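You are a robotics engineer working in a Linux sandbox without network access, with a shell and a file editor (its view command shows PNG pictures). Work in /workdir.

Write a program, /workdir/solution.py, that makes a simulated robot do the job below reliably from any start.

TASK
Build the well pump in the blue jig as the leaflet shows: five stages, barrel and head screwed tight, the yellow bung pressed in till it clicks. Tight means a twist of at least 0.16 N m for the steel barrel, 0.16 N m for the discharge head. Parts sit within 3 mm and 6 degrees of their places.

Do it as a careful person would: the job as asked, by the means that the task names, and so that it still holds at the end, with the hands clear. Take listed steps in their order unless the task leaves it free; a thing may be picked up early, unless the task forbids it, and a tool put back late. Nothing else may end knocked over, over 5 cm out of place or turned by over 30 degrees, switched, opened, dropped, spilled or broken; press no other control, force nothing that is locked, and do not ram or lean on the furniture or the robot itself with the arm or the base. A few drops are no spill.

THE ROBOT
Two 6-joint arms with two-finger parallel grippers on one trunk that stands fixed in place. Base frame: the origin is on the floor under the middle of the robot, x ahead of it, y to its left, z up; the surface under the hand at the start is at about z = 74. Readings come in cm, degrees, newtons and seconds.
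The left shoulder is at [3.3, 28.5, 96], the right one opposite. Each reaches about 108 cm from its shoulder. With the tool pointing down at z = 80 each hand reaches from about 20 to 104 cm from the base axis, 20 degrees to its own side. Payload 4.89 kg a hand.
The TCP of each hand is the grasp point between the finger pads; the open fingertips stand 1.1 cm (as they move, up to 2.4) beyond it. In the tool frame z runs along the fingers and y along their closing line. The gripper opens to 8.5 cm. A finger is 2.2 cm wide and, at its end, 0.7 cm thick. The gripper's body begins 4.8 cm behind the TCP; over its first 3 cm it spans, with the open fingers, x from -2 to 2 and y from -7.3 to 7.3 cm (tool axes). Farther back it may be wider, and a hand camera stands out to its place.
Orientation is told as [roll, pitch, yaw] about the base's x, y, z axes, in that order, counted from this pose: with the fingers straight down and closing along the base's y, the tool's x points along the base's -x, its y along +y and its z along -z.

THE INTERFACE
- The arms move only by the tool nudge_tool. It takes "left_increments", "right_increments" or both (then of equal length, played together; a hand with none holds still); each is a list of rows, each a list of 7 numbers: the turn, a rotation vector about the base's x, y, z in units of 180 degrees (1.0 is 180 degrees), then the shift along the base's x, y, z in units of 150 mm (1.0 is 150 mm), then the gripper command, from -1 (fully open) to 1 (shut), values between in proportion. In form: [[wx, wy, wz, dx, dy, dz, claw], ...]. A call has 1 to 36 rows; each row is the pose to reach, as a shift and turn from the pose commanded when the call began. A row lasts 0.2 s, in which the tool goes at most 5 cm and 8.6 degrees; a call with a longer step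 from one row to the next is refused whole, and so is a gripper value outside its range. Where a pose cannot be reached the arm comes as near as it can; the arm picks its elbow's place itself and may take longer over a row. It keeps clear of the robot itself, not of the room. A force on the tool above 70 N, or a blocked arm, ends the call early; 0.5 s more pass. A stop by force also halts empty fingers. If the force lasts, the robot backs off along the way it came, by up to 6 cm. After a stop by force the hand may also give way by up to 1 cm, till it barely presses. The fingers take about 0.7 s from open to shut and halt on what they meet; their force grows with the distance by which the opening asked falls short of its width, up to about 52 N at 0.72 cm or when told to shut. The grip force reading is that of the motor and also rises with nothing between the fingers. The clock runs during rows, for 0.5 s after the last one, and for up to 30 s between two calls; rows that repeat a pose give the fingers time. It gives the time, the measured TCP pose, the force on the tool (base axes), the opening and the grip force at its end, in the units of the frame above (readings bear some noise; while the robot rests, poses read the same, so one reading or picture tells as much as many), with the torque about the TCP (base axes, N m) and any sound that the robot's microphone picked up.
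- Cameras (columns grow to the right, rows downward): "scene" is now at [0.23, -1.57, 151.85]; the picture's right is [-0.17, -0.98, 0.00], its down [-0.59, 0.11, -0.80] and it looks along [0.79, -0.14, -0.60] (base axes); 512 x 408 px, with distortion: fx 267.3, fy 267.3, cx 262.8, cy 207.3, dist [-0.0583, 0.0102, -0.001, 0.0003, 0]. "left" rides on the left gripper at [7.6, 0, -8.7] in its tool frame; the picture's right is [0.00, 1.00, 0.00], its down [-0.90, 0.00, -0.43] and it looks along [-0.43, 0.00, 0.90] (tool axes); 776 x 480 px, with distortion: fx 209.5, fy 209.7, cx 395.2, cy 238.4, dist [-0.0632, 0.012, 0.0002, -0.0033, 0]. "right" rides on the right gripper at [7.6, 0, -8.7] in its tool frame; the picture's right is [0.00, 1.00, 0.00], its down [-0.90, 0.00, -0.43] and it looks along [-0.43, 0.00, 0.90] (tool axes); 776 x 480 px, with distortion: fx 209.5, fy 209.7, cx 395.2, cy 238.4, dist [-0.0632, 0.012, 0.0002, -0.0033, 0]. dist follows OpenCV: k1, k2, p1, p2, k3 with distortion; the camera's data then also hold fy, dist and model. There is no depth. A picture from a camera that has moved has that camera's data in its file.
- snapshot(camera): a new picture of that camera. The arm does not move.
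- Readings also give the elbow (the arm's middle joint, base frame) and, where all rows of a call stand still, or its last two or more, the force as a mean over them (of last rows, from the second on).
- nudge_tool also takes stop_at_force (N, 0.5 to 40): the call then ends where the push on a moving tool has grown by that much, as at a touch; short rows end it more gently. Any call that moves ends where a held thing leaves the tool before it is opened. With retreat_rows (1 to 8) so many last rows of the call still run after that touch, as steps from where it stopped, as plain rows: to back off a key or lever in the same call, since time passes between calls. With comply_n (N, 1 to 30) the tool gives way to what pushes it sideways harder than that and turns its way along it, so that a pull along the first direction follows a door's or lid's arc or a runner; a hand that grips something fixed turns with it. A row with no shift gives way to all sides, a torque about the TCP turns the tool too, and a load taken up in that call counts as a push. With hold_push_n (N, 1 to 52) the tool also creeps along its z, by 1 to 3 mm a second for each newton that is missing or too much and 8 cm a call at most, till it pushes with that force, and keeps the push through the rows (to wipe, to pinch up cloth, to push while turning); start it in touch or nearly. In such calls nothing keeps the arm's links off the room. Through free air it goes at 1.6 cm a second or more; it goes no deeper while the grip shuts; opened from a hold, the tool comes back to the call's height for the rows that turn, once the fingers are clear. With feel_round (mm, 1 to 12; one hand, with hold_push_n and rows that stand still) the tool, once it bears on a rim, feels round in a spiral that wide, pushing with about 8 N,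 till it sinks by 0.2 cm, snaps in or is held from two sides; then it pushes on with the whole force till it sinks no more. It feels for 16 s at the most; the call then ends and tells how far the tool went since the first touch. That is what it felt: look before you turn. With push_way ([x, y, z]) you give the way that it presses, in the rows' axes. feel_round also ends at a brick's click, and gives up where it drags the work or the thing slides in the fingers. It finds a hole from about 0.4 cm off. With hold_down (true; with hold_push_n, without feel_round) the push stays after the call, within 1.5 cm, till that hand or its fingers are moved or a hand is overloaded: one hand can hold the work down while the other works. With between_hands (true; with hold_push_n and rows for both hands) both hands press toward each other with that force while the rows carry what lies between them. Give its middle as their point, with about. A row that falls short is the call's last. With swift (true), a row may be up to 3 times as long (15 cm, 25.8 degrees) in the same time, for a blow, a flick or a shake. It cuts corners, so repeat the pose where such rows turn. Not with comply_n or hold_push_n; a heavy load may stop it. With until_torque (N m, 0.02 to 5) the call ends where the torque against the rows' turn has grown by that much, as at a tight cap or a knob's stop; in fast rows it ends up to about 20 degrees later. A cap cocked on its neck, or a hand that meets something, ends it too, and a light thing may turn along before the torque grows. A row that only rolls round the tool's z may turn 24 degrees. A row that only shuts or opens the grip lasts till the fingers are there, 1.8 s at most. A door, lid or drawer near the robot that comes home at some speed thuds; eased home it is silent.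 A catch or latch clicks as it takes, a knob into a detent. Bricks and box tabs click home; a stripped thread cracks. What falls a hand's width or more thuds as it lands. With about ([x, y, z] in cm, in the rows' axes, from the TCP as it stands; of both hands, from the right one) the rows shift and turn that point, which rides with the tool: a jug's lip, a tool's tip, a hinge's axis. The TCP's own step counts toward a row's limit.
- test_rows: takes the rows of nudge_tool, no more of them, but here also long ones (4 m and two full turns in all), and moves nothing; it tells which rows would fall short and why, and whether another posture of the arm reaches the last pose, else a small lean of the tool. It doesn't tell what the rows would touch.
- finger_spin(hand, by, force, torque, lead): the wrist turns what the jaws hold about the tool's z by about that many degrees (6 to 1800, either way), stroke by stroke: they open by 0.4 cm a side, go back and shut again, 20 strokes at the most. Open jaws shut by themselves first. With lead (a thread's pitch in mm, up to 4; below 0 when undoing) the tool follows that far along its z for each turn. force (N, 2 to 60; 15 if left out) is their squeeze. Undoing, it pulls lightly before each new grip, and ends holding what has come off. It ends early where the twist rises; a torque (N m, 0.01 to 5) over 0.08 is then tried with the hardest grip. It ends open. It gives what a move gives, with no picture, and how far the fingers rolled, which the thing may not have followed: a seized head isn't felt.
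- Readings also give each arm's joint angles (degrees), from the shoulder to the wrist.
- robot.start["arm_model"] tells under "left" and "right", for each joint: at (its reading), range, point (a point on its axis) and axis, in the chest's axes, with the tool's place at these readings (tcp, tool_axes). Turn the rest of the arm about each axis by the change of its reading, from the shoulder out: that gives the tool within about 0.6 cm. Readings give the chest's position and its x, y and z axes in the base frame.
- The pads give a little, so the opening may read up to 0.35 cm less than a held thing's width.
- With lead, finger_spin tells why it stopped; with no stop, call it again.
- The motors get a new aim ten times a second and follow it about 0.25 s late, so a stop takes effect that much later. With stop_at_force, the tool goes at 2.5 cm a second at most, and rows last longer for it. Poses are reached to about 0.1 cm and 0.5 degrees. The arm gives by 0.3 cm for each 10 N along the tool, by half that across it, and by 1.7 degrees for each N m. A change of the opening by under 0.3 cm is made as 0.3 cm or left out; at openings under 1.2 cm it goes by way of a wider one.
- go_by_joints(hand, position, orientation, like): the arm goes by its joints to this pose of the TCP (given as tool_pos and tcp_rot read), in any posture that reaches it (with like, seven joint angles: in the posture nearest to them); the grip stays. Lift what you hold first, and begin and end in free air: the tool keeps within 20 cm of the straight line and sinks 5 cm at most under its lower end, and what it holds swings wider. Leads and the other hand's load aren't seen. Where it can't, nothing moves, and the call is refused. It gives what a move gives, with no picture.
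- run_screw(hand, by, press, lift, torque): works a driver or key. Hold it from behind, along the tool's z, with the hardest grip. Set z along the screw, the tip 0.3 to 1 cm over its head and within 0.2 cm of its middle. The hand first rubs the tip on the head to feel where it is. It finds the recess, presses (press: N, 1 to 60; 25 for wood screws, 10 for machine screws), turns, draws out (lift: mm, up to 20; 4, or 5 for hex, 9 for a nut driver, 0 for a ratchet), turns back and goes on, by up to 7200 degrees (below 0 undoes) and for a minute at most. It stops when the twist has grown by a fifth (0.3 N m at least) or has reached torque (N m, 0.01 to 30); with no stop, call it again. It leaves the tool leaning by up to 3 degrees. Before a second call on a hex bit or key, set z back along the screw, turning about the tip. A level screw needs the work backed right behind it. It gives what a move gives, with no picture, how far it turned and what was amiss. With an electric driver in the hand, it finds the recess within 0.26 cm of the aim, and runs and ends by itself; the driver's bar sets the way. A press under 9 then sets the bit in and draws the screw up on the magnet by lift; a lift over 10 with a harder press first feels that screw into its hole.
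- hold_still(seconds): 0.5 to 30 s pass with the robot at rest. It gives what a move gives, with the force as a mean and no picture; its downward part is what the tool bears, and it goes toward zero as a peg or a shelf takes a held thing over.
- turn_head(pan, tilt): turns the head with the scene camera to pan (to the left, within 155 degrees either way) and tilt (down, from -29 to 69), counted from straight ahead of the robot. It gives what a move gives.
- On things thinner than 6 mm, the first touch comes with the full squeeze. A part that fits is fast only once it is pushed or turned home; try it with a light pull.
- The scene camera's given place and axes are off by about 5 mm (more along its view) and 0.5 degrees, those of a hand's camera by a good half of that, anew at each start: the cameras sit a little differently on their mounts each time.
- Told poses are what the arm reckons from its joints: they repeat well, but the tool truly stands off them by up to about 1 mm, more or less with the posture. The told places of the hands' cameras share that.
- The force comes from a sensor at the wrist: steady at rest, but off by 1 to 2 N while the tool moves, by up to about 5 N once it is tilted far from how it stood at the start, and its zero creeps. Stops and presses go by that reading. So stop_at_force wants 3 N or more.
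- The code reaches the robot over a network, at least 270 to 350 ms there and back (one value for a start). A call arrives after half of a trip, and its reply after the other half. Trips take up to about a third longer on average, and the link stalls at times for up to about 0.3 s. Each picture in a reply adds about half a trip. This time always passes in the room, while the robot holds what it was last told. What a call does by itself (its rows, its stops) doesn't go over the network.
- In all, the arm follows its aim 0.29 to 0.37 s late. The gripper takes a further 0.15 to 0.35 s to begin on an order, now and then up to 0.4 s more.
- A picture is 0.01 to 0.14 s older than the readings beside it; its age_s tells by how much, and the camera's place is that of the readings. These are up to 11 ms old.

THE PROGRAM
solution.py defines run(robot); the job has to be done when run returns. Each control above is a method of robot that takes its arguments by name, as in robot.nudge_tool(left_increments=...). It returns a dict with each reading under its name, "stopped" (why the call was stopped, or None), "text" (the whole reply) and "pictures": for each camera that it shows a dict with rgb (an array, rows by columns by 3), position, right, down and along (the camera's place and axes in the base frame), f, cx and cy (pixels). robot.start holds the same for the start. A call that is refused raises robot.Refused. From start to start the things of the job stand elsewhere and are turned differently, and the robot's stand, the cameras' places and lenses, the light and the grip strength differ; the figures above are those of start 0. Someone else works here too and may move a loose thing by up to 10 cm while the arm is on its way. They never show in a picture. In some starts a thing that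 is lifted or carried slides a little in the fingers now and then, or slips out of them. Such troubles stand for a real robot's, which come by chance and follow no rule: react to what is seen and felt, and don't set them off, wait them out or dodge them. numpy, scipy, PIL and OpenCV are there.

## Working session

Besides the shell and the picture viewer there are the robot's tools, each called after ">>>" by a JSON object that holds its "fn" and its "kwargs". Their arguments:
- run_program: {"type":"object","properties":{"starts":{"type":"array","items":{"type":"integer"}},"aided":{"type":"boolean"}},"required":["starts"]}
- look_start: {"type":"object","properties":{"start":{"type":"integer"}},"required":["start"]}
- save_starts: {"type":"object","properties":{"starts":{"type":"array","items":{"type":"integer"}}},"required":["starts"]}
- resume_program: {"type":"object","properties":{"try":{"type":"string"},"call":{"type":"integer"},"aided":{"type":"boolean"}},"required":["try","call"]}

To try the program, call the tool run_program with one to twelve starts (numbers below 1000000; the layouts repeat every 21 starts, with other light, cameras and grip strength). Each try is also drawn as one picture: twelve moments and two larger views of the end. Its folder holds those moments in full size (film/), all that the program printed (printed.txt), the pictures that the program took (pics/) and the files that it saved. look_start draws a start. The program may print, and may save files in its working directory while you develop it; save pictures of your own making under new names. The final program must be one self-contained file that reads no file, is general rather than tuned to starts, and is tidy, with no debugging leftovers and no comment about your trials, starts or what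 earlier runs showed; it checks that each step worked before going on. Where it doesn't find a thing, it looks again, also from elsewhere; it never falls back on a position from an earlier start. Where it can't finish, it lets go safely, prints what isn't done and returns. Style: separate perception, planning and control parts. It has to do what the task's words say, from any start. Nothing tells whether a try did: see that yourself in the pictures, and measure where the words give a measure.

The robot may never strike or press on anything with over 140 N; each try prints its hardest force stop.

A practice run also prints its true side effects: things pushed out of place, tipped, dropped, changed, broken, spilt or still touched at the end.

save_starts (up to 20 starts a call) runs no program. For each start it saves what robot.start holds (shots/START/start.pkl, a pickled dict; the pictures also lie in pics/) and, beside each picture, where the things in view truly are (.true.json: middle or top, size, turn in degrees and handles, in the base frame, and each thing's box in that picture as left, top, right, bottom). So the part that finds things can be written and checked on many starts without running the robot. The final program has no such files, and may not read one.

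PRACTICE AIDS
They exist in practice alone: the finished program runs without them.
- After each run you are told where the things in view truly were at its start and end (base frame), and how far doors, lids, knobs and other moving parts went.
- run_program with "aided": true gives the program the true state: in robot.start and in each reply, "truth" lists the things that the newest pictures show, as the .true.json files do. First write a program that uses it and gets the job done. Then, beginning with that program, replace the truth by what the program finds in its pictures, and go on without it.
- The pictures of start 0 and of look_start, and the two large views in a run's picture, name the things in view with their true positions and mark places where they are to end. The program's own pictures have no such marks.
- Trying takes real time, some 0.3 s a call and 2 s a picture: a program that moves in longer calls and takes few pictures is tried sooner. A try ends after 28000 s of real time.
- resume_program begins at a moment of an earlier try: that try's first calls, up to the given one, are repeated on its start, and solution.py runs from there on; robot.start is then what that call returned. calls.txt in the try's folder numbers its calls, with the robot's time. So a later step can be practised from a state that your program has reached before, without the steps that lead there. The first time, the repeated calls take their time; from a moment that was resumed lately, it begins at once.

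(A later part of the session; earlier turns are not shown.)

>>> {"fn": "run_program", "kwargs": {"starts": [63,64,65,66,67,68,69,70,71,72], "aided": true}}

```text
start 63: the program ran to its end; ended at 1974 s after 1026 calls; force stops 0; side effects: none; picture: runs/021_start63/film.png
truly, at the start (base frame, cm): suction housing middle [81.4, 21.5, 76.6], turned -124.0 degrees; strainer band middle [81.3, -25.9, 75.0], turned 156.0 degrees; pump shaft middle [94.5, 20.0, 81.4], turned -90.0 degrees; stage impeller middle [103.3, 24.1, 74.8], turned 178.0 degrees; stage diffuser middle [71.8, -13.0, 75.0], turned 26.0 degrees; stage impeller middle [87.4, 44.8, 74.8], turned -8.0 degrees; stage diffuser middle [66.6, -34.1, 75.0], turned -56.0 degrees; stage impeller middle [82.4, 33.4, 74.8], turned -172.0 degrees; stage diffuser middle [68.3, -46.2, 75.0], turned -163.0 degrees; stage impeller middle [91.2, -15.6, 74.8], turned 88.0 degrees; stage diffuser middle [68.8, -22.2, 75.0], turned -116.0 degrees; stage impeller middle [104.3, 34.8, 74.8], turned -39.0 degrees; stage diffuser middle [79.0, -36.2, 75.0], turned -157.0 degrees; bronze bush middle [74.6, 11.4, 74.7], turned 11.0 degrees; valve seat middle [74.5, 2.5, 75.0], turned -2.0 degrees; valve poppet middle [72.8, 32.6, 74.9], turned -143.0 degrees
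truly, at the end (base frame, cm): suction housing middle [86.0, -5.0, 77.6], turned -91.0 degrees; strainer band middle [86.0, -5.0, 77.6], turned 168.0 degrees; stage diffuser middle [86.0, -5.0, 86.0], turned 25.0 degrees; stage diffuser middle [86.0, -5.0, 81.0], turned -40.0 degrees; stage diffuser middle [86.0, -5.0, 82.7], turned -135.0 degrees; stage diffuser middle [86.0, -5.0, 84.3], turned -110.0 degrees; stage diffuser middle [85.9, -5.0, 87.7], turned -134.0 degrees; valve seat middle [85.9, -5.0, 89.5], turned -5.0 degrees; valve poppet middle [85.9, -4.9, 90.6], turned -162.0 degrees; valve spring middle [85.9, -4.9, 91.0], turned -64.0 degrees; steel barrel middle [86.0, -5.0, 84.8], turned -116.0 degrees; discharge head middle [86.0, -5.0, 92.0], turned 87.0 degrees; transit bung middle [91.2, -36.6, 75.0], turned -28.0 degrees
Looking for a part: the impeller has slipped out of the fingers.
Looking for a part: the valve poppet has slipped out of the fingers.
unseen 16 747
The steel barrel is tightened with 0.82 N m after 3.03 turns.
The discharge head is tightened with 0.93 N m after 3.01 turns.
Looking for a part: the yellow bung has slipped out of the fingers.
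STOPPED 1025 19 no way to take the yellow bung

start 64: the program ran to its end; ended at 2241 s after 1152 calls; force stops 0; side effects: none; picture: runs/021_start64/film.png
truly, at the start (base frame, cm): suction housing middle [88.2, -9.5, 76.6], turned 162.0 degrees; strainer band middle [77.8, -6.0, 75.0], turned -147.0 degrees; pump shaft middle [94.5, 30.0, 81.4], turned -90.0 degrees; stage impeller middle [72.1, 17.5, 74.8], turned -35.0 degrees; stage diffuser middle [68.1, -4.4, 75.0], turned -135.0 degrees; stage impeller middle [85.3, 22.4, 74.8], turned -180.0 degrees; stage diffuser middle [76.7, -19.3, 75.0], turned -57.0 degrees; stage impeller middle [80.7, 31.0, 74.8], turned -9.0 degrees; stage diffuser middle [85.7, -40.8, 75.0], turned -53.0 degrees; stage impeller middle [95.3, 48.1, 74.8], turned -29.0 degrees; stage diffuser middle [65.3, -18.2, 75.0], turned -158.0 degrees; stage impeller middle [90.1, 37.2, 74.8], turned -159.0 degrees; stage diffuser middle [70.2, -33.3, 75.0], turned 79.0 degrees; bronze bush middle [65.3, 24.4, 74.7], turned 164.0 degrees; valve seat middle [96.7, 19.4, 75.0], turned 52.0 degrees; valve poppet middle [103.9, 38.2, 74.9], turned 111.0 degrees
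truly, at the end (base frame, cm): suction housing middle [86.0, 5.0, 77.6], turned 179.0 degrees; strainer band middle [86.0, 5.0, 77.6], turned -152.0 degrees; stage diffuser middle [86.0, 5.1, 87.8], turned -33.0 degrees; bronze bush middle [86.1, 5.1, 89.3], turned 158.0 degrees; valve seat middle [86.9, 14.2, 75.0], turned -53.0 degrees; valve poppet middle [86.7, 18.2, 75.8], turned -157.0 degrees; valve spring middle [86.7, 18.6, 75.8], turned 176.0 degrees; steel barrel middle [86.0, 5.0, 84.8], turned -100.0 degrees; discharge head middle [86.0, 5.0, 92.0], turned -37.0 degrees; transit bung middle [86.0, 5.0, 94.5], turned 5.0 degrees
Looking for a part: the valve poppet has slipped out of the fingers.
work 16 0.30>0.29
The steel barrel does not meet its thread.
work 17 9.38>8.93
The steel barrel does not meet its thread.
The steel barrel is tightened with 0.51 N m after 3.02 turns.
The discharge head is tightened with 0.51 N m after 2.99 turns.
BUILT

start 65: the program ran to its end; ended at 2093 s after 1069 calls; force stops 0; side effects: none; picture: runs/021_start65/film.png
truly, at the start (base frame, cm): suction housing middle [88.6, 15.7, 76.6], turned -175.0 degrees; strainer band middle [75.3, 3.6, 75.0], turned -91.0 degrees; pump shaft middle [94.5, 25.0, 81.4], turned -90.0 degrees; stage impeller middle [77.0, 12.4, 74.8], turned -60.0 degrees; stage diffuser middle [86.7, -26.0, 75.0], turned -155.0 degrees; stage impeller middle [72.5, -3.9, 74.8], turned -180.0 degrees; stage diffuser middle [72.4, -39.7, 75.0], turned -24.0 degrees; stage impeller middle [94.8, 40.2, 74.8], turned 85.0 degrees; stage diffuser middle [77.7, -21.3, 75.0], turned -92.0 degrees; stage impeller middle [72.5, 31.5, 74.8], turned 88.0 degrees; stage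 diffuser middle [89.8, -34.7, 75.0], turned 97.0 degrees; stage impeller middle [83.9, 48.1, 74.8], turned -74.0 degrees; stage diffuser middle [99.6, -25.6, 75.0], turned -85.0 degrees; bronze bush middle [97.9, 45.7, 74.7], turned -150.0 degrees; valve seat middle [83.9, 30.6, 75.0], turned -94.0 degrees; valve poppet middle [67.9, 21.4, 74.9], turned 80.0 degrees
truly, at the end (base frame, cm): 
unseen 16 700
The steel barrel is tightened with 0.66 N m after 2.99 turns.
Looking for a part: the discharge head has slipped out of the fingers.
STOPPED 1068 18 no way to take the discharge head

start 66: the program ran to its end; ended at 1509 s after 871 calls; force stops 0; side effects: none; picture: runs/021_start66/film.png
truly, at the start (base frame, cm): suction housing middle [78.8, 18.3, 76.6], turned 82.0 degrees; strainer band middle [97.6, -11.5, 75.0], turned 82.0 degrees; pump shaft middle [94.5, 25.0, 81.4], turned -90.0 degrees; stage impeller middle [65.2, -10.2, 74.8], turned -12.0 degrees; stage diffuser middle [84.0, -27.3, 75.0], turned 18.0 degrees; stage impeller middle [68.6, 37.1, 74.8], turned -124.0 degrees; stage diffuser middle [66.6, -37.3, 75.0], turned -45.0 degrees; stage impeller middle [75.8, 28.5, 74.8], turned 4.0 degrees; stage diffuser middle [67.3, 3.5, 75.0], turned 173.0 degrees; stage impeller middle [89.8, 19.8, 74.8], turned -88.0 degrees; stage diffuser middle [87.6, -37.0, 75.0], turned -122.0 degrees; stage impeller middle [78.1, 9.1, 74.8], turned 77.0 degrees; stage diffuser middle [68.0, -24.3, 75.0], turned 0.0 degrees; bronze bush middle [73.7, 2.8, 74.7], turned -105.0 degrees; valve seat middle [96.3, 12.4, 75.0], turned -10.0 degrees; valve poppet middle [88.6, 12.6, 74.9], turned 53.0 degrees
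truly, at the end (base frame, cm): suction housing middle [86.0, 0.0, 77.6], turned 90.0 degrees; strainer band middle [86.0, 0.1, 77.6], turned 91.0 degrees; stage diffuser middle [86.2, 0.1, 87.7], turned 41.0 degrees; stage diffuser middle [86.1, 0.0, 81.0], turned -22.0 degrees; stage diffuser middle [86.1, 0.0, 84.3], turned 171.0 degrees; stage diffuser middle [86.2, 0.1, 86.0], turned -97.0 degrees; stage diffuser middle [86.1, 0.0, 82.7], turned 13.0 degrees; valve seat middle [86.1, 0.1, 89.5], turned -36.0 degrees; valve poppet middle [86.1, 0.2, 90.6], turned 66.0 degrees; steel barrel middle [94.0, -28.0, 80.1], turned -141.0 degrees; discharge head middle [79.9, -13.9, 76.2], turned -132.0 degrees; transit bung middle [79.1, -47.3, 75.0], turned 53.0 degrees
unseen 16 718
The valve spring is not in its place.
work 16 0.51>0.43
Looking for a part: the steel barrel has slipped out of the fingers.
STOPPED 870 17 the steel barrel was not found

start 67: the program ran to its end; ended at 388 s after 222 calls; force stops 0; side effects: none; picture: runs/021_start67/film.png
truly, at the start (base frame, cm): suction housing middle [95.9, 4.3, 76.6], turned 89.0 degrees; strainer band middle [66.9, 8.8, 75.0], turned 39.0 degrees; pump shaft middle [94.5, 30.0, 81.4], turned -90.0 degrees; stage impeller middle [81.7, -12.3, 74.8], turned -103.0 degrees; stage diffuser middle [98.2, -39.8, 75.0], turned -161.0 degrees; stage impeller middle [85.1, 47.9, 74.8], turned 12.0 degrees; stage diffuser middle [72.5, -16.8, 75.0], turned -94.0 degrees; stage impeller middle [67.9, 28.5, 74.8], turned 23.0 degrees; stage diffuser middle [65.9, -41.5, 75.0], turned -41.0 degrees; stage impeller middle [81.0, 33.8, 74.8], turned -136.0 degrees; stage diffuser middle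 [66.8, -7.9, 75.0], turned -115.0 degrees; stage impeller middle [73.7, 44.8, 74.8], turned 144.0 degrees; stage diffuser middle [85.9, -24.8, 75.0], turned -37.0 degrees; bronze bush middle [77.5, 18.8, 74.7], turned -30.0 degrees; valve seat middle [85.0, 21.8, 75.0], turned -31.0 degrees; valve poppet middle [95.0, 15.9, 74.9], turned -32.0 degrees
truly, at the end (base frame, cm): suction housing middle [98.6, 6.4, 76.9], turned 61.0 degrees; strainer band middle [66.9, 8.8, 75.0], turned 39.0 degrees; pump shaft middle [94.5, 30.0, 81.4], turned -90.0 degrees; stage impeller middle [81.7, -12.3, 74.8], turned -103.0 degrees; stage diffuser middle [98.2, -39.8, 75.0], turned -161.0 degrees; stage impeller middle [85.1, 47.9, 74.8], turned 12.0 degrees; stage diffuser middle [72.5, -16.8, 75.0], turned -94.0 degrees; stage impeller middle [67.9, 28.5, 74.8], turned 23.0 degrees; stage diffuser middle [65.9, -41.5, 75.0], turned -41.0 degrees; stage impeller middle [81.0, 33.8, 74.8], turned -136.0 degrees; stage diffuser middle [66.8, -7.9, 75.0], turned -115.0 degrees; stage impeller middle [73.7, 44.8, 74.8], turned 144.0 degrees; stage diffuser middle [85.9, -24.8, 75.0], turned -37.0 degrees; bronze bush middle [77.5, 18.8, 74.7], turned -30.0 degrees; valve seat middle [85.0, 21.8, 75.0], turned -31.0 degrees; valve poppet middle [95.0, 15.9, 74.9], turned -32.0 degrees
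Looking for a part: the suction housing has slipped out of the fingers.
STOPPED 221 0 the suction housing was not found

start 68: the program ran to its end; ended at 945 s after 530 calls; force stops 0; side effects: none; picture: runs/021_start68/film.png
truly, at the start (base frame, cm): suction housing middle [96.2, 37.0, 76.6], turned 7.0 degrees; strainer band middle [68.1, -9.2, 75.0], turned 67.0 degrees; pump shaft middle [94.5, 25.0, 81.4], turned -90.0 degrees; stage impeller middle [74.6, -0.3, 74.8], turned -101.0 degrees; stage diffuser middle [96.0, -2.9, 75.0], turned -116.0 degrees; stage impeller middle [104.4, 29.9, 74.8], turned 98.0 degrees; stage diffuser middle [105.2, -25.3, 75.0], turned 137.0 degrees; stage impeller middle [76.2, 10.1, 74.8], turned -27.0 degrees; stage diffuser middle [83.4, -13.2, 75.0], turned -28.0 degrees; stage impeller middle [85.3, 33.5, 74.8], turned 95.0 degrees; stage diffuser middle [66.1, 2.4, 75.0], turned -77.0 degrees; stage impeller middle [66.6, 30.0, 74.8], turned 21.0 degrees; stage diffuser middle [92.4, -31.3, 75.0], turned 77.0 degrees; bronze bush middle [69.6, 37.4, 74.7], turned -92.0 degrees; valve seat middle [87.6, 17.7, 75.0], turned 105.0 degrees; valve poppet middle [65.4, 44.6, 74.9], turned -160.0 degrees
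truly, at the end (base frame, cm): suction housing middle [86.0, 0.0, 77.6], turned 0.0 degrees; strainer band middle [86.1, 0.0, 77.6], turned 161.0 degrees; pump shaft middle [86.1, 0.0, 83.2], turned -128.0 degrees; stage impeller middle [86.1, 0.0, 82.7], turned -128.0 degrees; stage diffuser middle [96.0, -2.9, 75.0], turned -116.0 degrees; stage impeller middle [104.4, 29.9, 74.8], turned 98.0 degrees; stage diffuser middle [105.2, -25.3, 75.0], turned 137.0 degrees; stage impeller middle [80.6, 8.8, 74.8], turned -13.0 degrees; stage diffuser middle [87.4, -16.6, 75.0], turned 92.0 degrees; stage impeller middle [85.3, 33.5, 74.8], turned 95.0 degrees; stage diffuser middle [86.0, -0.1, 81.0], turned -70.0 degrees; stage impeller middle [86.1, 0.0, 81.1], turned -9.0 degrees; stage diffuser middle [92.4, -31.3, 75.0], turned 77.0 degrees; valve seat middle [87.6, 17.7, 75.0], turned 105.0 degrees; valve poppet middle [65.4, 44.6, 74.9], turned -160.0 degrees; valve spring middle [78.1, 20.8, 74.8], turned -25.0 degrees
Looking for a part: the strainer band has slipped out of the fingers.
Looking for a part: the strainer band has slipped out of the fingers.
Looking for a part: the strainer band has slipped out of the fingers.
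Looking for a part: the impeller has slipped out of the fingers.
Looking for a part: the diffuser has slipped out of the fingers.
STOPPED 529 6 no way to take the diffuser

start 69: the program ran to its end; ended at 469 s after 284 calls; force stops 0; side effects: none; picture: runs/021_start69/film.png
truly, at the start (base frame, cm): suction housing middle [90.1, 1.6, 76.6], turned 17.0 degrees; strainer band middle [78.1, -26.8, 75.0], turned 140.0 degrees; pump shaft middle [94.5, 15.0, 81.4], turned -90.0 degrees; stage impeller middle [75.4, 25.5, 74.8], turned 161.0 degrees; stage diffuser middle [67.3, -22.5, 75.0], turned 113.0 degrees; stage impeller middle [85.1, 24.4, 74.8], turned 147.0 degrees; stage diffuser middle [89.9, -29.8, 75.0], turned -41.0 degrees; stage impeller middle [97.6, 33.5, 74.8], turned 164.0 degrees; stage diffuser middle [100.7, -30.4, 75.0], turned -93.0 degrees; stage impeller middle [84.2, 36.3, 74.8], turned 37.0 degrees; stage diffuser middle [71.3, -40.2, 75.0], turned 115.0 degrees; stage impeller middle [70.8, 9.8, 74.8], turned -79.0 degrees; stage diffuser middle [95.0, -47.9, 75.0], turned 120.0 degrees; bronze bush middle [79.9, 1.6, 74.7], turned 48.0 degrees; valve seat middle [95.5, -19.4, 75.0], turned 102.0 degrees; valve poppet middle [78.4, 7.3, 74.9], turned 174.0 degrees
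truly, at the end (base frame, cm): suction housing middle [86.0, -10.0, 77.6], turned 1.0 degrees; strainer band middle [86.0, -10.0, 77.6], turned 152.0 degrees; pump shaft middle [94.5, 15.0, 81.4], turned -93.0 degrees; stage impeller middle [75.4, 25.5, 74.8], turned 161.0 degrees; stage diffuser middle [67.3, -22.5, 75.0], turned 113.0 degrees; stage impeller middle [85.1, 24.4, 74.8], turned 147.0 degrees; stage diffuser middle [89.9, -29.8, 75.0], turned -41.0 degrees; stage impeller middle [97.6, 33.5, 74.8], turned 164.0 degrees; stage diffuser middle [100.7, -30.4, 75.0], turned -93.0 degrees; stage impeller middle [84.2, 36.3, 74.8], turned 37.0 degrees; stage diffuser middle [71.3, -40.2, 75.0], turned 115.0 degrees; stage impeller middle [70.8, 9.8, 74.8], turned -79.0 degrees; stage diffuser middle [95.0, -47.9, 75.0], turned 120.0 degrees; bronze bush middle [79.9, 1.6, 74.7], turned 48.0 degrees; valve seat middle [95.5, -19.4, 75.0], turned 102.0 degrees; valve poppet middle [78.4, 7.3, 74.9], turned 174.0 degrees
Looking for a part: the pump shaft has slipped out of the fingers.
STOPPED 283 2 the pump shaft was not found

start 70: the program ran to its end; ended at 1168 s after 637 calls; force stops 0; side effects: none; picture: runs/021_start70/film.png
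truly, at the start (base frame, cm): suction housing middle [85.1, -12.2, 76.6], turned -7.0 degrees; strainer band middle [76.5, -17.6, 75.0], turned -80.0 degrees; pump shaft middle [94.5, 25.0, 81.4], turned -90.0 degrees; stage impeller middle [80.7, 18.5, 74.8], turned 4.0 degrees; stage diffuser middle [97.0, -4.7, 75.0], turned 111.0 degrees; stage impeller middle [88.7, 36.4, 74.8], turned 4.0 degrees; stage diffuser middle [98.6, -22.7, 75.0], turned 66.0 degrees; stage impeller middle [111.2, 26.7, 74.8], turned 64.0 degrees; stage diffuser middle [73.4, -0.3, 75.0], turned -140.0 degrees; stage impeller middle [72.5, 33.8, 74.8], turned 113.0 degrees; stage diffuser middle [73.4, -36.6, 75.0], turned -98.0 degrees; stage impeller middle [81.1, 29.6, 74.8], turned -157.0 degrees; stage diffuser middle [77.8, -27.8, 75.0], turned -176.0 degrees; bronze bush middle [66.2, 41.1, 74.7], turned -179.0 degrees; valve seat middle [66.8, 10.5, 75.0], turned -141.0 degrees; valve poppet middle [93.8, 42.7, 74.9], turned -100.0 degrees
truly, at the end (base frame, cm): 
Looking for a part: the suction housing has slipped out of the fingers.
Looking for a part: the strainer band has slipped out of the fingers.
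Looking for a part: the impeller has slipped out of the fingers.
Looking for a part: the diffuser has slipped out of the fingers.
STOPPED 636 10 no way to take the diffuser

start 71: the program ran to its end; ended at 521 s after 288 calls; force stops 0; side effects: none; picture: runs/021_start71/film.png
truly, at the start (base frame, cm): suction housing middle [76.1, 17.6, 76.6], turned 8.0 degrees; strainer band middle [101.6, -36.3, 75.0], turned -179.0 degrees; pump shaft middle [94.5, 30.0, 81.4], turned -90.0 degrees; stage impeller middle [66.4, 16.2, 74.8], turned 42.0 degrees; stage diffuser middle [68.3, -10.5, 75.0], turned -171.0 degrees; stage impeller middle [76.2, 25.4, 74.8], turned 85.0 degrees; stage diffuser middle [94.2, -9.7, 75.0], turned -115.0 degrees; stage impeller middle [65.8, 44.8, 74.8], turned 123.0 degrees; stage diffuser middle [78.9, -30.0, 75.0], turned -99.0 degrees; stage impeller middle [64.8, 24.7, 74.8], turned 73.0 degrees; stage diffuser middle [67.4, -31.1, 75.0], turned 127.0 degrees; stage impeller middle [91.7, 52.1, 74.8], turned 38.0 degrees; stage diffuser middle [92.1, -31.4, 75.0], turned 26.0 degrees; bronze bush middle [89.8, 35.8, 74.7], turned -48.0 degrees; valve seat middle [99.2, 16.1, 75.0], turned 136.0 degrees; valve poppet middle [78.7, 43.9, 74.9], turned 86.0 degrees
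truly, at the end (base frame, cm): suction housing middle [86.0, 5.0, 77.6], turned 0.0 degrees; strainer band middle [86.1, 5.1, 77.6], turned -146.0 degrees; pump shaft middle [82.5, 14.3, 81.0], turned -113.0 degrees; stage impeller middle [66.4, 16.2, 74.8], turned 42.0 degrees; stage diffuser middle [68.3, -10.5, 75.0], turned -171.0 degrees; stage impeller middle [76.2, 25.4, 74.8], turned 85.0 degrees; stage diffuser middle [94.2, -9.7, 75.0], turned -115.0 degrees; stage impeller middle [65.8, 44.8, 74.8], turned 123.0 degrees; stage diffuser middle [78.9, -30.0, 75.0], turned -99.0 degrees; stage impeller middle [64.8, 24.7, 74.8], turned 73.0 degrees; stage diffuser middle [67.4, -31.1, 75.0], turned 127.0 degrees; stage impeller middle [91.7, 52.1, 74.8], turned 38.0 degrees; stage diffuser middle [92.1, -31.4, 75.0], turned 26.0 degrees; valve seat middle [99.2, 16.1, 75.0], turned 136.0 degrees; valve poppet middle [78.7, 43.9, 74.9], turned 86.0 degrees; valve spring middle [70.0, 52.4, 74.8], turned 93.0 degrees
Looking for a part: the pump shaft has slipped out of the fingers.
STOPPED 287 2 no way to take the pump shaft

start 72: the program ran to its end; ended at 579 s after 339 calls; force stops 0; side effects: none; picture: runs/021_start72/film.png
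truly, at the start (base frame, cm): suction housing middle [96.1, 13.2, 76.6], turned 19.0 degrees; strainer band middle [70.7, 9.7, 75.0], turned 85.0 degrees; pump shaft middle [94.5, 25.0, 81.4], turned -90.0 degrees; stage impeller middle [99.0, -0.1, 74.8], turned -115.0 degrees; stage diffuser middle [68.8, -24.8, 75.0], turned 6.0 degrees; stage impeller middle [78.3, 47.4, 74.8], turned -63.0 degrees; stage diffuser middle [77.1, -24.2, 75.0], turned -102.0 degrees; stage impeller middle [83.5, 12.7, 74.8], turned -63.0 degrees; stage diffuser middle [74.7, -8.9, 75.0], turned -43.0 degrees; stage impeller middle [70.2, 17.1, 74.8], turned -106.0 degrees; stage diffuser middle [88.1, -53.0, 75.0], turned 149.0 degrees; stage impeller middle [86.4, 39.4, 74.8], turned -65.0 degrees; stage diffuser middle [83.9, -36.2, 75.0], turned 152.0 degrees; bronze bush middle [74.9, 28.0, 74.7], turned -134.0 degrees; valve seat middle [97.5, -16.7, 75.0], turned -63.0 degrees; valve poppet middle [84.4, 30.9, 74.9], turned -5.0 degrees
truly, at the end (base frame, cm): suction housing middle [86.0, 0.0, 77.6], turned 1.0 degrees; strainer band middle [86.0, 0.0, 77.6], turned 84.0 degrees; pump shaft middle [81.8, 20.1, 81.0], turned -80.0 degrees; stage impeller middle [99.0, -0.1, 74.8], turned -115.0 degrees; stage diffuser middle [68.8, -24.8, 75.0], turned 6.0 degrees; stage impeller middle [78.3, 47.4, 74.8], turned -63.0 degrees; stage diffuser middle [77.1, -24.2, 75.0], turned -102.0 degrees; stage impeller middle [85.3, 9.8, 74.8], turned -113.0 degrees; stage diffuser middle [74.7, -8.9, 75.0], turned -43.0 degrees; stage impeller middle [70.2, 17.1, 74.8], turned -106.0 degrees; stage diffuser middle [88.1, -53.0, 75.0], turned 149.0 degrees; stage impeller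 middle [86.4, 39.4, 74.8], turned -65.0 degrees; stage diffuser middle [83.9, -36.2, 75.0], turned 152.0 degrees; valve seat middle [97.5, -16.7, 75.0], turned -63.0 degrees; valve poppet middle [84.4, 30.9, 74.9], turned -5.0 degrees; steel barrel middle [99.1, -34.8, 77.0], turned -88.0 degrees
Looking for a part: the suction housing has slipped out of the fingers.
Looking for a part: the pump shaft has slipped out of the fingers.
STOPPED 338 2 no way to take the pump shaft
```

```bash
cd /workdir; for n in 63 64 65 66 67 68 69 70 71 72; do echo "== $n"; grep -h "INJECTED\|SEARCH\|TRACE\|PUT\|HELD\|left the tool\|Trouble:" runs/021_start$n/log.txt | cut -c1-330; done
```

```text
== 63
HELD slid strainer band [ 0.03  0.06 -0.06] 1.7 [([81.2, -25.9, 77.5], 156.0, 0, 76.5)]
HELD slid diffuser [ 0.04 -0.01 -0.12] 1.6 [([81.7, -14.1, 92.2], -134.0, 0, 91.2)]
   # 349 stopped in row 7 (left hand): the held thing left the tool; the commanded pose is now the measured one
SEARCH 360 impeller r20 0s [('impeller', [102.3, 29.9, 74.8], 0, -160, 0.95, 'S')] gone [] [([102.4, 29.9, 74.8], -65.0, 0, 74.0)]
SEARCH 371 impeller r9 0s [('impeller', [102.4, 29.8, 74.8], 0, -41, 0.95, 'S')] gone [] [([102.4, 29.9, 74.8], -65.0, 0, 74.0)]
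TRACE 7 371 True
HELD slid diffuser [-0.01 -0.03 -0.13] 0.8 [([86.1, -5.0, 91.6], 27.0, 0, 90.7)]
   # 660 heard: thud | stopped in row 4 (left hand): the held thing left the tool; the commanded pose is now the measured one
SEARCH 671 valve poppet r20 0s [('valve poppet', [82.9, 3.9, 74.9], 0, 128, 0.95, 'S')] gone [] [([82.9, 4.0, 74.9], -172.0, 0, 74.0)]
SEARCH 682 valve poppet r9 0s [('valve poppet', [82.9, 3.9, 74.9], 0, 82, 0.97, 'S')] gone [] [([82.9, 4.0, 74.9], -172.0, 0, 74.0)]
TRACE 15 682 True
HELD slid valve poppet [ 0.03 -0.07  0.07] 2.5 [([84.3, -0.3, 92.4], -160.0, 2, 91.4)]
TRACE 16 759 False
PUT steel barrel lean 60 [(array([ 93.98, -34.03,  80.1 ]), 0)]
HELD slid steel barrel [0.05 0.06 0.04] 0.5 [([94.1, -34.0, 82.6], -135.0, 0, 76.5)]
   # 1005 stopped in row 10 (right hand): the held thing left the tool; the commanded pose is now the measured one
SEARCH 1016 yellow bung r20 0s [('yellow bung', [91.3, -36.5, 75.0], 180, -65, 0.69, 'T')] gone [] []
SEARCH 1025 yellow bung r9 0s [('yellow bung', [91.2, -36.3, 75.0], 180, 94, 0.55, 'T')] gone [] []
TRACE 19 1025 True
pump.Trouble: no way to take the yellow bung
== 64
HELD slid strainer band [ 0.06  0.02 -0.05] 1.7 [([77.9, -6.0, 77.4], -147.0, 0, 76.4)]
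   # 640 stopped in row 18 (left hand): the held thing left the tool; the commanded pose is now the measured one
SEARCH 651 valve poppet r20 0s [('valve poppet', [88.3, 15.8, 75.0], 0, 23, 0.92, 'S')] gone [] [([88.4, 15.8, 74.9], 118.0, 0, 74.0)]
SEARCH 665 valve poppet r9 0s [('valve poppet', [88.4, 15.8, 74.9], 0, 101, 0.98, 'S')] gone [] [([88.4, 15.8, 74.9], 118.0, 0, 74.0)]
TRACE 15 665 True
HELD slid valve spring [-0.02 -0.04  0.31] 2.2 []
PUT steel barrel lean 60 [(array([ 84.04, -34.  ,  80.1 ]), 0)]
HELD slid steel barrel [0.06 0.08 0.06] 0.9 []
HELD none
HELD none
HELD none
HELD none
HELD none
HELD none
PUT steel barrel lean 139 [(array([ 81.94, -13.92,  77.  ]), 90)]
PUT steel barrel lean 60 [(array([ 81.99, -14.05,  80.1 ]), 0)]
HELD slid steel barrel [0.01 0.05 0.03] 0.6 []
PUT steel barrel lean 42 [(array([ 81.86, -13.95,  80.1 ]), 0)]
HELD slid steel barrel [-0.01 -0.02  0.05] 0.5 []
HELD slid steel barrel [ 0.06 -0.06 -0.52] 0.6 []
PUT steel barrel lean 139 [(array([ 81.99, -13.99,  77.  ]), 90)]
PUT steel barrel lean 66 [(array([ 80.05, -20.06,  80.1 ]), 0)]
HELD slid discharge head [ 0.03 -0.03  0.16] 0.5 []
HELD slid yellow bung [ 0.1   0.04 -0.18] 0.6 []
== 65
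TRACE 16 712 False
PUT steel barrel lean 60 [(array([80.04, 18.09, 80.1 ]), 0)]
HELD slid steel barrel [ 0.02 -0.04  0.03] 0.3 []
INJECTED discharge head [82.18 -9.3  77.94] tilt 0
SEARCH 850 discharge head r20 1s [('discharge head', [96.2, -10.4, 76.1], 180, 98, 0.8, 'T')] gone [] []
SEARCH 859 discharge head r9 1s [('discharge head', [96.1, -10.4, 76.1], 180, 53, 0.86, 'T')] gone [] []
TRACE 18 859 True
SEARCH 884 discharge head r20 1s [('discharge head', [94.6, -18.2, 76.1], 180, -88, 0.82, 'T')] gone [] []
SEARCH 894 discharge head r9 1s [('discharge head', [94.5, -18.4, 76.1], 180, 58, 0.85, 'T')] gone [] []
PUT discharge head lean 120 [(array([ 94.51, -18.41,  76.15]), 180)]
SEARCH 919 discharge head r20 1s [('discharge head', [93.3, -18.5, 76.1], 180, 67, 0.79, 'T')] gone [] []
SEARCH 928 discharge head r9 1s [('discharge head', [93.4, -18.4, 76.1], 180, 80, 0.86, 'T')] gone [] []
PUT discharge head lean 120 [(array([ 93.38, -18.41,  76.15]), 180)]
SEARCH 953 discharge head r20 1s [('discharge head', [92.5, -20.0, 76.1], 180, -85, 0.82, 'T')] gone [] []
SEARCH 962 discharge head r9 1s [('discharge head', [92.3, -20.2, 76.1], 180, 79, 0.85, 'T')] gone [] []
PUT discharge head lean 120 [(array([ 92.3 , -20.17,  76.15]), 180)]
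SEARCH 989 discharge head r20 1s [('discharge head', [91.0, -20.1, 76.1], 180, 68, 0.8, 'T')] gone [] []
SEARCH 998 discharge head r9 1s [('discharge head', [91.0, -20.0, 76.1], 180, 66, 0.84, 'T')] gone [] []
PUT discharge head lean 120 [(array([ 91.01, -20.03,  76.15]), 180)]
SEARCH 1025 discharge head r20 1s [('discharge head', [89.7, -19.6, 76.1], 180, -83, 0.8, 'T')] gone [] []
SEARCH 1034 discharge head r9 1s [('discharge head', [89.6, -19.7, 76.1], 180, 78, 0.84, 'T')] gone [] []
PUT discharge head lean 120 [(array([ 89.57, -19.66,  76.15]), 180)]
SEARCH 1059 discharge head r20 1s [('discharge head', [87.1, -20.3, 76.1], 180, 68, 0.82, 'T')] gone [] []
SEARCH 1068 discharge head r9 1s [('discharge head', [87.2, -20.2, 76.1], 180, 73, 0.83, 'T')] gone [] []
PUT discharge head lean 120 [(array([ 87.17, -20.17,  76.15]), 180)]
pump.Trouble: no way to take the discharge head
== 66
HELD slid valve spring [ 0.22  0.05 -0.55] 6.7 []
TRACE 16 730 True
INJECTED steel barrel [ 94.04 -27.99  77.22] tilt 0
SEARCH 779 steel barrel r20 1s [] gone [] [([94.0, -28.0, 80.1], -141.0, 0, 74.0)]
TRACE 17 779 False
SEARCH 835 steel barrel r20 1s [] gone [] [([94.0, -28.0, 80.1], -141.0, 0, 74.0)]
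SEARCH 849 steel barrel r20 1s [] gone [] [([94.0, -28.0, 80.1], -141.0, 0, 74.0)]
SEARCH 860 steel barrel r20 1s [] gone [] [([94.0, -28.0, 80.1], -141.0, 0, 74.0)]
SEARCH 870 steel barrel r20 1s [] gone [] [([94.0, -28.0, 80.1], -141.0, 0, 74.0)]
pump.Trouble: the steel barrel was not found
== 67
INJECTED suction housing [88.93  8.42 78.57] tilt 0
SEARCH 118 suction housing r20 1s [] gone [] [([98.6, 6.4, 76.9], 61.0, 94, 73.4)]
TRACE 0 118 False
SEARCH 172 suction housing r20 1s [('suction housing', [99.1, 6.0, 77.3], 103, 69, 0.45, 'T')] gone [] [([98.6, 6.4, 76.9], 61.0, 94, 73.4)]
SEARCH 183 suction housing r9 1s [] gone [] [([98.6, 6.4, 76.9], 61.0, 94, 73.4)]
SEARCH 199 suction housing r20 1s [] gone [] [([98.6, 6.4, 76.9], 61.0, 94, 73.4)]
SEARCH 210 suction housing r20 1s [] gone [] [([98.6, 6.4, 76.9], 61.0, 94, 73.4)]
SEARCH 221 suction housing r20 1s [] gone [] [([98.6, 6.4, 76.9], 61.0, 94, 73.4)]
pump.Trouble: the suction housing was not found
== 68
INJECTED strainer band [82.32 -9.35 79.26] tilt 0
SEARCH 152 strainer band r20 2s [('strainer band', [83.3, -13.5, 77.2], 68, 87, 0.46, 'T')] gone [] [([83.3, -11.7, 76.2], 60.0, 26, 73.5)]
SEARCH 161 strainer band r9 1s [('strainer band', [83.3, -11.9, 76.3], 29, 96, 0.54, 'T')] gone [] [([83.3, -11.7, 76.2], 60.0, 26, 73.5)]
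TRACE 1 161 True
   # 172 stopped in row 6 (right hand): the held thing left the tool; the commanded pose is now the measured one
SEARCH 183 strainer band r20 1s [('strainer band', [85.1, -14.9, 76.5], 28, -170, 0.48, 'T')] gone [] [([85.0, -14.8, 76.2], 55.0, 25, 73.7)]
SEARCH 192 strainer band r9 1s [('strainer band', [85.1, -14.9, 76.3], 27, -35, 0.42, 'T')] gone [] [([85.0, -14.8, 76.2], 55.0, 25, 73.7)]
TRACE 1 192 True
SEARCH 219 strainer band r20 0s [('strainer band', [80.1, -24.0, 75.0], 0, 179, 0.89, 'S')] gone [] [([80.1, -23.9, 75.0], 156.0, 0, 74.0)]
SEARCH 232 strainer band r9 0s [('strainer band', [80.1, -24.0, 75.0], 0, 62, 0.76, 'S')] gone [] [([80.1, -23.9, 75.0], 156.0, 0, 74.0)]
PUT strainer band lean 60 [(array([ 80.13, -24.04,  75.  ]), 0)]
   # 243 stopped in row 4 (right hand): the held thing left the tool; the commanded pose is now the measured one
SEARCH 254 strainer band r20 0s [('strainer band', [80.7, -24.3, 75.0], 0, 39, 0.89, 'S')] gone [] [([80.7, -24.2, 75.0], 154.0, 0, 74.0)]
SEARCH 267 strainer band r9 0s [('strainer band', [80.8, -24.3, 75.0], 0, 17, 0.79, 'S')] gone [] [([80.7, -24.2, 75.0], 154.0, 0, 74.0)]
TRACE 1 267 True
INJECTED impeller [80.93  8.56 78.23] tilt 0
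SEARCH 444 impeller r20 0s [('impeller', [80.5, 8.8, 74.8], 0, 103, 0.93, 'S')] gone [] [([80.6, 8.8, 74.8], -13.0, 0, 74.0)]
SEARCH 456 impeller r9 0s [('impeller', [80.5, 8.8, 74.8], 0, -54, 0.93, 'S')] gone [] [([80.6, 8.8, 74.8], -13.0, 0, 74.0)]
TRACE 5 456 True
INJECTED diffuser [82.28 -9.33 80.59] tilt 0
SEARCH 516 diffuser r20 0s [('diffuser', [87.5, -16.7, 75.0], 180, -14, 0.57, 'T')] gone [] [([87.4, -16.6, 75.0], 92.0, 180, 74.0)]
SEARCH 529 diffuser r9 0s [('diffuser', [87.4, -16.6, 75.0], 180, 85, 0.68, 'T')] gone [] [([87.4, -16.6, 75.0], 92.0, 180, 74.0)]
TRACE 6 529 True
pump.Trouble: no way to take the diffuser
== 69
HELD slid suction housing [0.02 0.03 0.1 ] 0.7 [([90.1, 1.6, 79.1], 18.0, 0, 76.5)]
HELD slid strainer band [0.03 0.06 0.09] 2.3 [([78.2, -26.8, 77.4], 140.0, 0, 76.4)]
INJECTED pump shaft [94.47 14.97 78.42] tilt 0
SEARCH 180 pump shaft r20 1s [] gone [] [([94.5, 15.0, 81.4], -93.0, 0, 74.4)]
TRACE 2 180 False
SEARCH 234 pump shaft r20 1s [('pump shaft', [116.0, 55.1, 74.7], 92, -177, 0.36, 'T')] gone [] [([94.5, 15.0, 81.4], -93.0, 0, 74.4)]
SEARCH 243 pump shaft r9 1s [] gone [] [([94.5, 15.0, 81.4], -93.0, 0, 74.4)]
SEARCH 253 pump shaft r20 1s [('pump shaft', [115.7, 55.0, 74.7], 92, -3, 0.33, 'T')] gone [] [([94.5, 15.0, 81.4], -93.0, 0, 74.4)]
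SEARCH 262 pump shaft r9 1s [] gone [] [([94.5, 15.0, 81.4], -93.0, 0, 74.4)]
SEARCH 272 pump shaft r20 1s [] gone [] [([94.5, 15.0, 81.4], -93.0, 0, 74.4)]
SEARCH 283 pump shaft r20 1s [] gone [] [([94.5, 15.0, 81.4], -93.0, 0, 74.4)]
pump.Trouble: the pump shaft was not found
== 70
INJECTED suction housing [82.02 -9.15 77.49] tilt 0
SEARCH 116 suction housing r20 0s [('suction housing', [84.0, -9.4, 76.6], 0, -159, 0.96, 'S')] gone [] [([84.0, -9.5, 76.6], 3.0, 0, 74.0)]
SEARCH 125 suction housing r9 2s [] gone [] [([87.1, -15.8, 76.6], 7.0, 0, 74.0)]
TRACE 0 125 False
HELD slid strainer band [-0.03  0.04 -0.04] 2.2 [([76.5, -17.6, 77.5], -79.0, 0, 76.5)]
INJECTED strainer band [ 81.41 -11.48  77.84] tilt 3
SEARCH 229 strainer band r20 1s [('strainer band', [79.6, -14.7, 75.0], 0, 62, 0.83, 'S')] gone [] [([79.6, -14.8, 75.0], -103.0, 0, 74.0)]
SEARCH 240 strainer band r9 0s [('strainer band', [79.6, -14.8, 75.0], 0, 71, 0.7, 'S')] gone [] [([79.6, -14.8, 75.0], -103.0, 0, 74.0)]
TRACE 1 240 True
HELD slid strainer band [ 0.02  0.02 -0.07] 1.3 [([79.6, -14.8, 77.5], -103.0, 0, 76.5)]
HELD slid diffuser [-0.01 -0.06 -0.13] 1.8 [([86.1, -0.1, 91.7], -76.0, 0, 90.7)]
HELD slid diffuser [-0.   -0.02 -0.12] 1.0 [([84.1, -4.9, 92.1], -160.0, 0, 91.1)]
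INJECTED impeller [81.19 29.61 76.52] tilt 0
SEARCH 482 impeller r20 0s [('impeller', [81.1, 29.6, 74.8], 0, 94, 0.93, 'S')] gone [] [([81.1, 29.6, 74.8], -158.0, 0, 74.0)]
SEARCH 494 impeller r9 0s [('impeller', [81.1, 29.6, 74.8], 0, -72, 0.96, 'S')] gone [] [([81.1, 29.6, 74.8], -158.0, 0, 74.0)]
TRACE 7 494 True
HELD slid diffuser [ 0.   -0.03 -0.13] 1.3 [([84.1, -4.9, 92.2], -145.0, 0, 91.2)]
INJECTED diffuser [82.16 -9.17 80.5 ] tilt 0
SEARCH 623 diffuser r20 0s [('diffuser', [75.8, -8.3, 75.0], 180, 136, 0.58, 'T')] gone [] [([82.2, -9.3, 79.2], 101.0, 0, 78.2)]
SEARCH 636 diffuser r9 0s [('diffuser', [75.8, -8.3, 75.0], 180, 120, 0.73, 'T')] gone [] [([82.2, -9.3, 79.2], 101.0, 0, 78.2)]
TRACE 10 636 True
pump.Trouble: no way to take the diffuser
== 71
HELD slid suction housing [-0.04 -0.12  0.12] 0.8 [([76.0, 17.5, 79.1], 8.0, 0, 76.4)]
INJECTED pump shaft [81.82 13.92 81.24] tilt 0
SEARCH 194 pump shaft r20 1s [] gone [] [([82.5, 14.3, 81.0], -113.0, 0, 74.0)]
TRACE 2 194 False
SEARCH 247 pump shaft r20 1s [('pump shaft', [109.7, -60.0, 74.7], 92, 178, 0.53, 'T')] gone [] [([82.5, 14.3, 81.0], -113.0, 0, 74.0)]
SEARCH 256 pump shaft r9 1s [('pump shaft', [111.8, -60.2, 74.7], 92, 178, 0.37, 'T')] gone [] [([82.5, 14.3, 81.0], -113.0, 0, 74.0)]
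SEARCH 276 pump shaft r20 1s [('pump shaft', [109.8, -60.1, 74.7], 92, 178, 0.53, 'T')] gone [] [([82.5, 14.3, 81.0], -113.0, 0, 74.0)]
SEARCH 287 pump shaft r9 1s [('pump shaft', [113.1, -60.2, 74.7], 92, 2, 0.36, 'T')] gone [] [([82.5, 14.3, 81.0], -113.0, 0, 74.0)]
pump.Trouble: no way to take the pump shaft
== 72
HELD slid suction housing [-0.03 -0.09 -0.09] 0.9 [([96.1, 13.2, 79.1], 19.0, 0, 76.5)]
INJECTED suction housing [82.36  9.31 77.23] tilt 0
SEARCH 121 suction housing r20 0s [('impeller', [83.9, 16.9, 74.8], 0, -84, 0.95, 'S'), ('suction housing', [84.0, 9.9, 76.6], 0, -74, 0.95, 'S')] gone ['impeller'] [([84.0, 9.8, 76.6], 1.0, 0, 74.0)]
SEARCH 133 suction housing r9 0s [('suction housing', [84.0, 9.9, 76.6], 0, -57, 0.95, 'S')] gone [] [([84.0, 9.8, 76.6], 1.0, 0, 74.0)]
TRACE 0 133 True
HELD slid strainer band [ 0.08 -0.01 -0.08] 1.1 [([70.8, 9.7, 77.5], 85.0, 0, 76.5)]
   # 223 stopped in row 1 (left hand): the held thing left the tool; the commanded pose is now the measured one
INJECTED pump shaft [87.52 15.33 77.82] tilt 1
SEARCH 234 pump shaft r20 2s [('impeller', [85.3, 9.9, 74.8], 0, 114, 0.95, 'S'), ('pump shaft', [80.9, 22.6, 74.7], 92, -156, 0.43, 'T')] gone ['impeller'] [([80.9, 22.5, 74.8], 106.0, 93, 73.1)]
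SEARCH 248 pump shaft r9 1s [('pump shaft', [81.0, 22.4, 74.7], 92, -156, 0.54, 'T')] gone [] [([80.9, 22.5, 74.8], 106.0, 93, 73.1)]
TRACE 2 248 True
SEARCH 275 pump shaft r20 2s [] gone [] [([81.8, 20.1, 81.0], -80.0, 0, 74.0)]
PUT pump shaft lean 60 [(array([85.32,  9.9 , 74.8 ]), 0)]
SEARCH 329 pump shaft r20 1s [('pump shaft', [113.8, 64.9, 74.7], 92, -179, 0.41, 'T')] gone [] [([81.8, 20.1, 81.0], -80.0, 0, 74.0)]
SEARCH 338 pump shaft r9 1s [('pump shaft', [113.9, 65.0, 74.7], 92, -179, 0.33, 'T')] gone [] [([81.8, 20.1, 81.0], -80.0, 0, 74.0)]
pump.Trouble: no way to take the pump shaft
```

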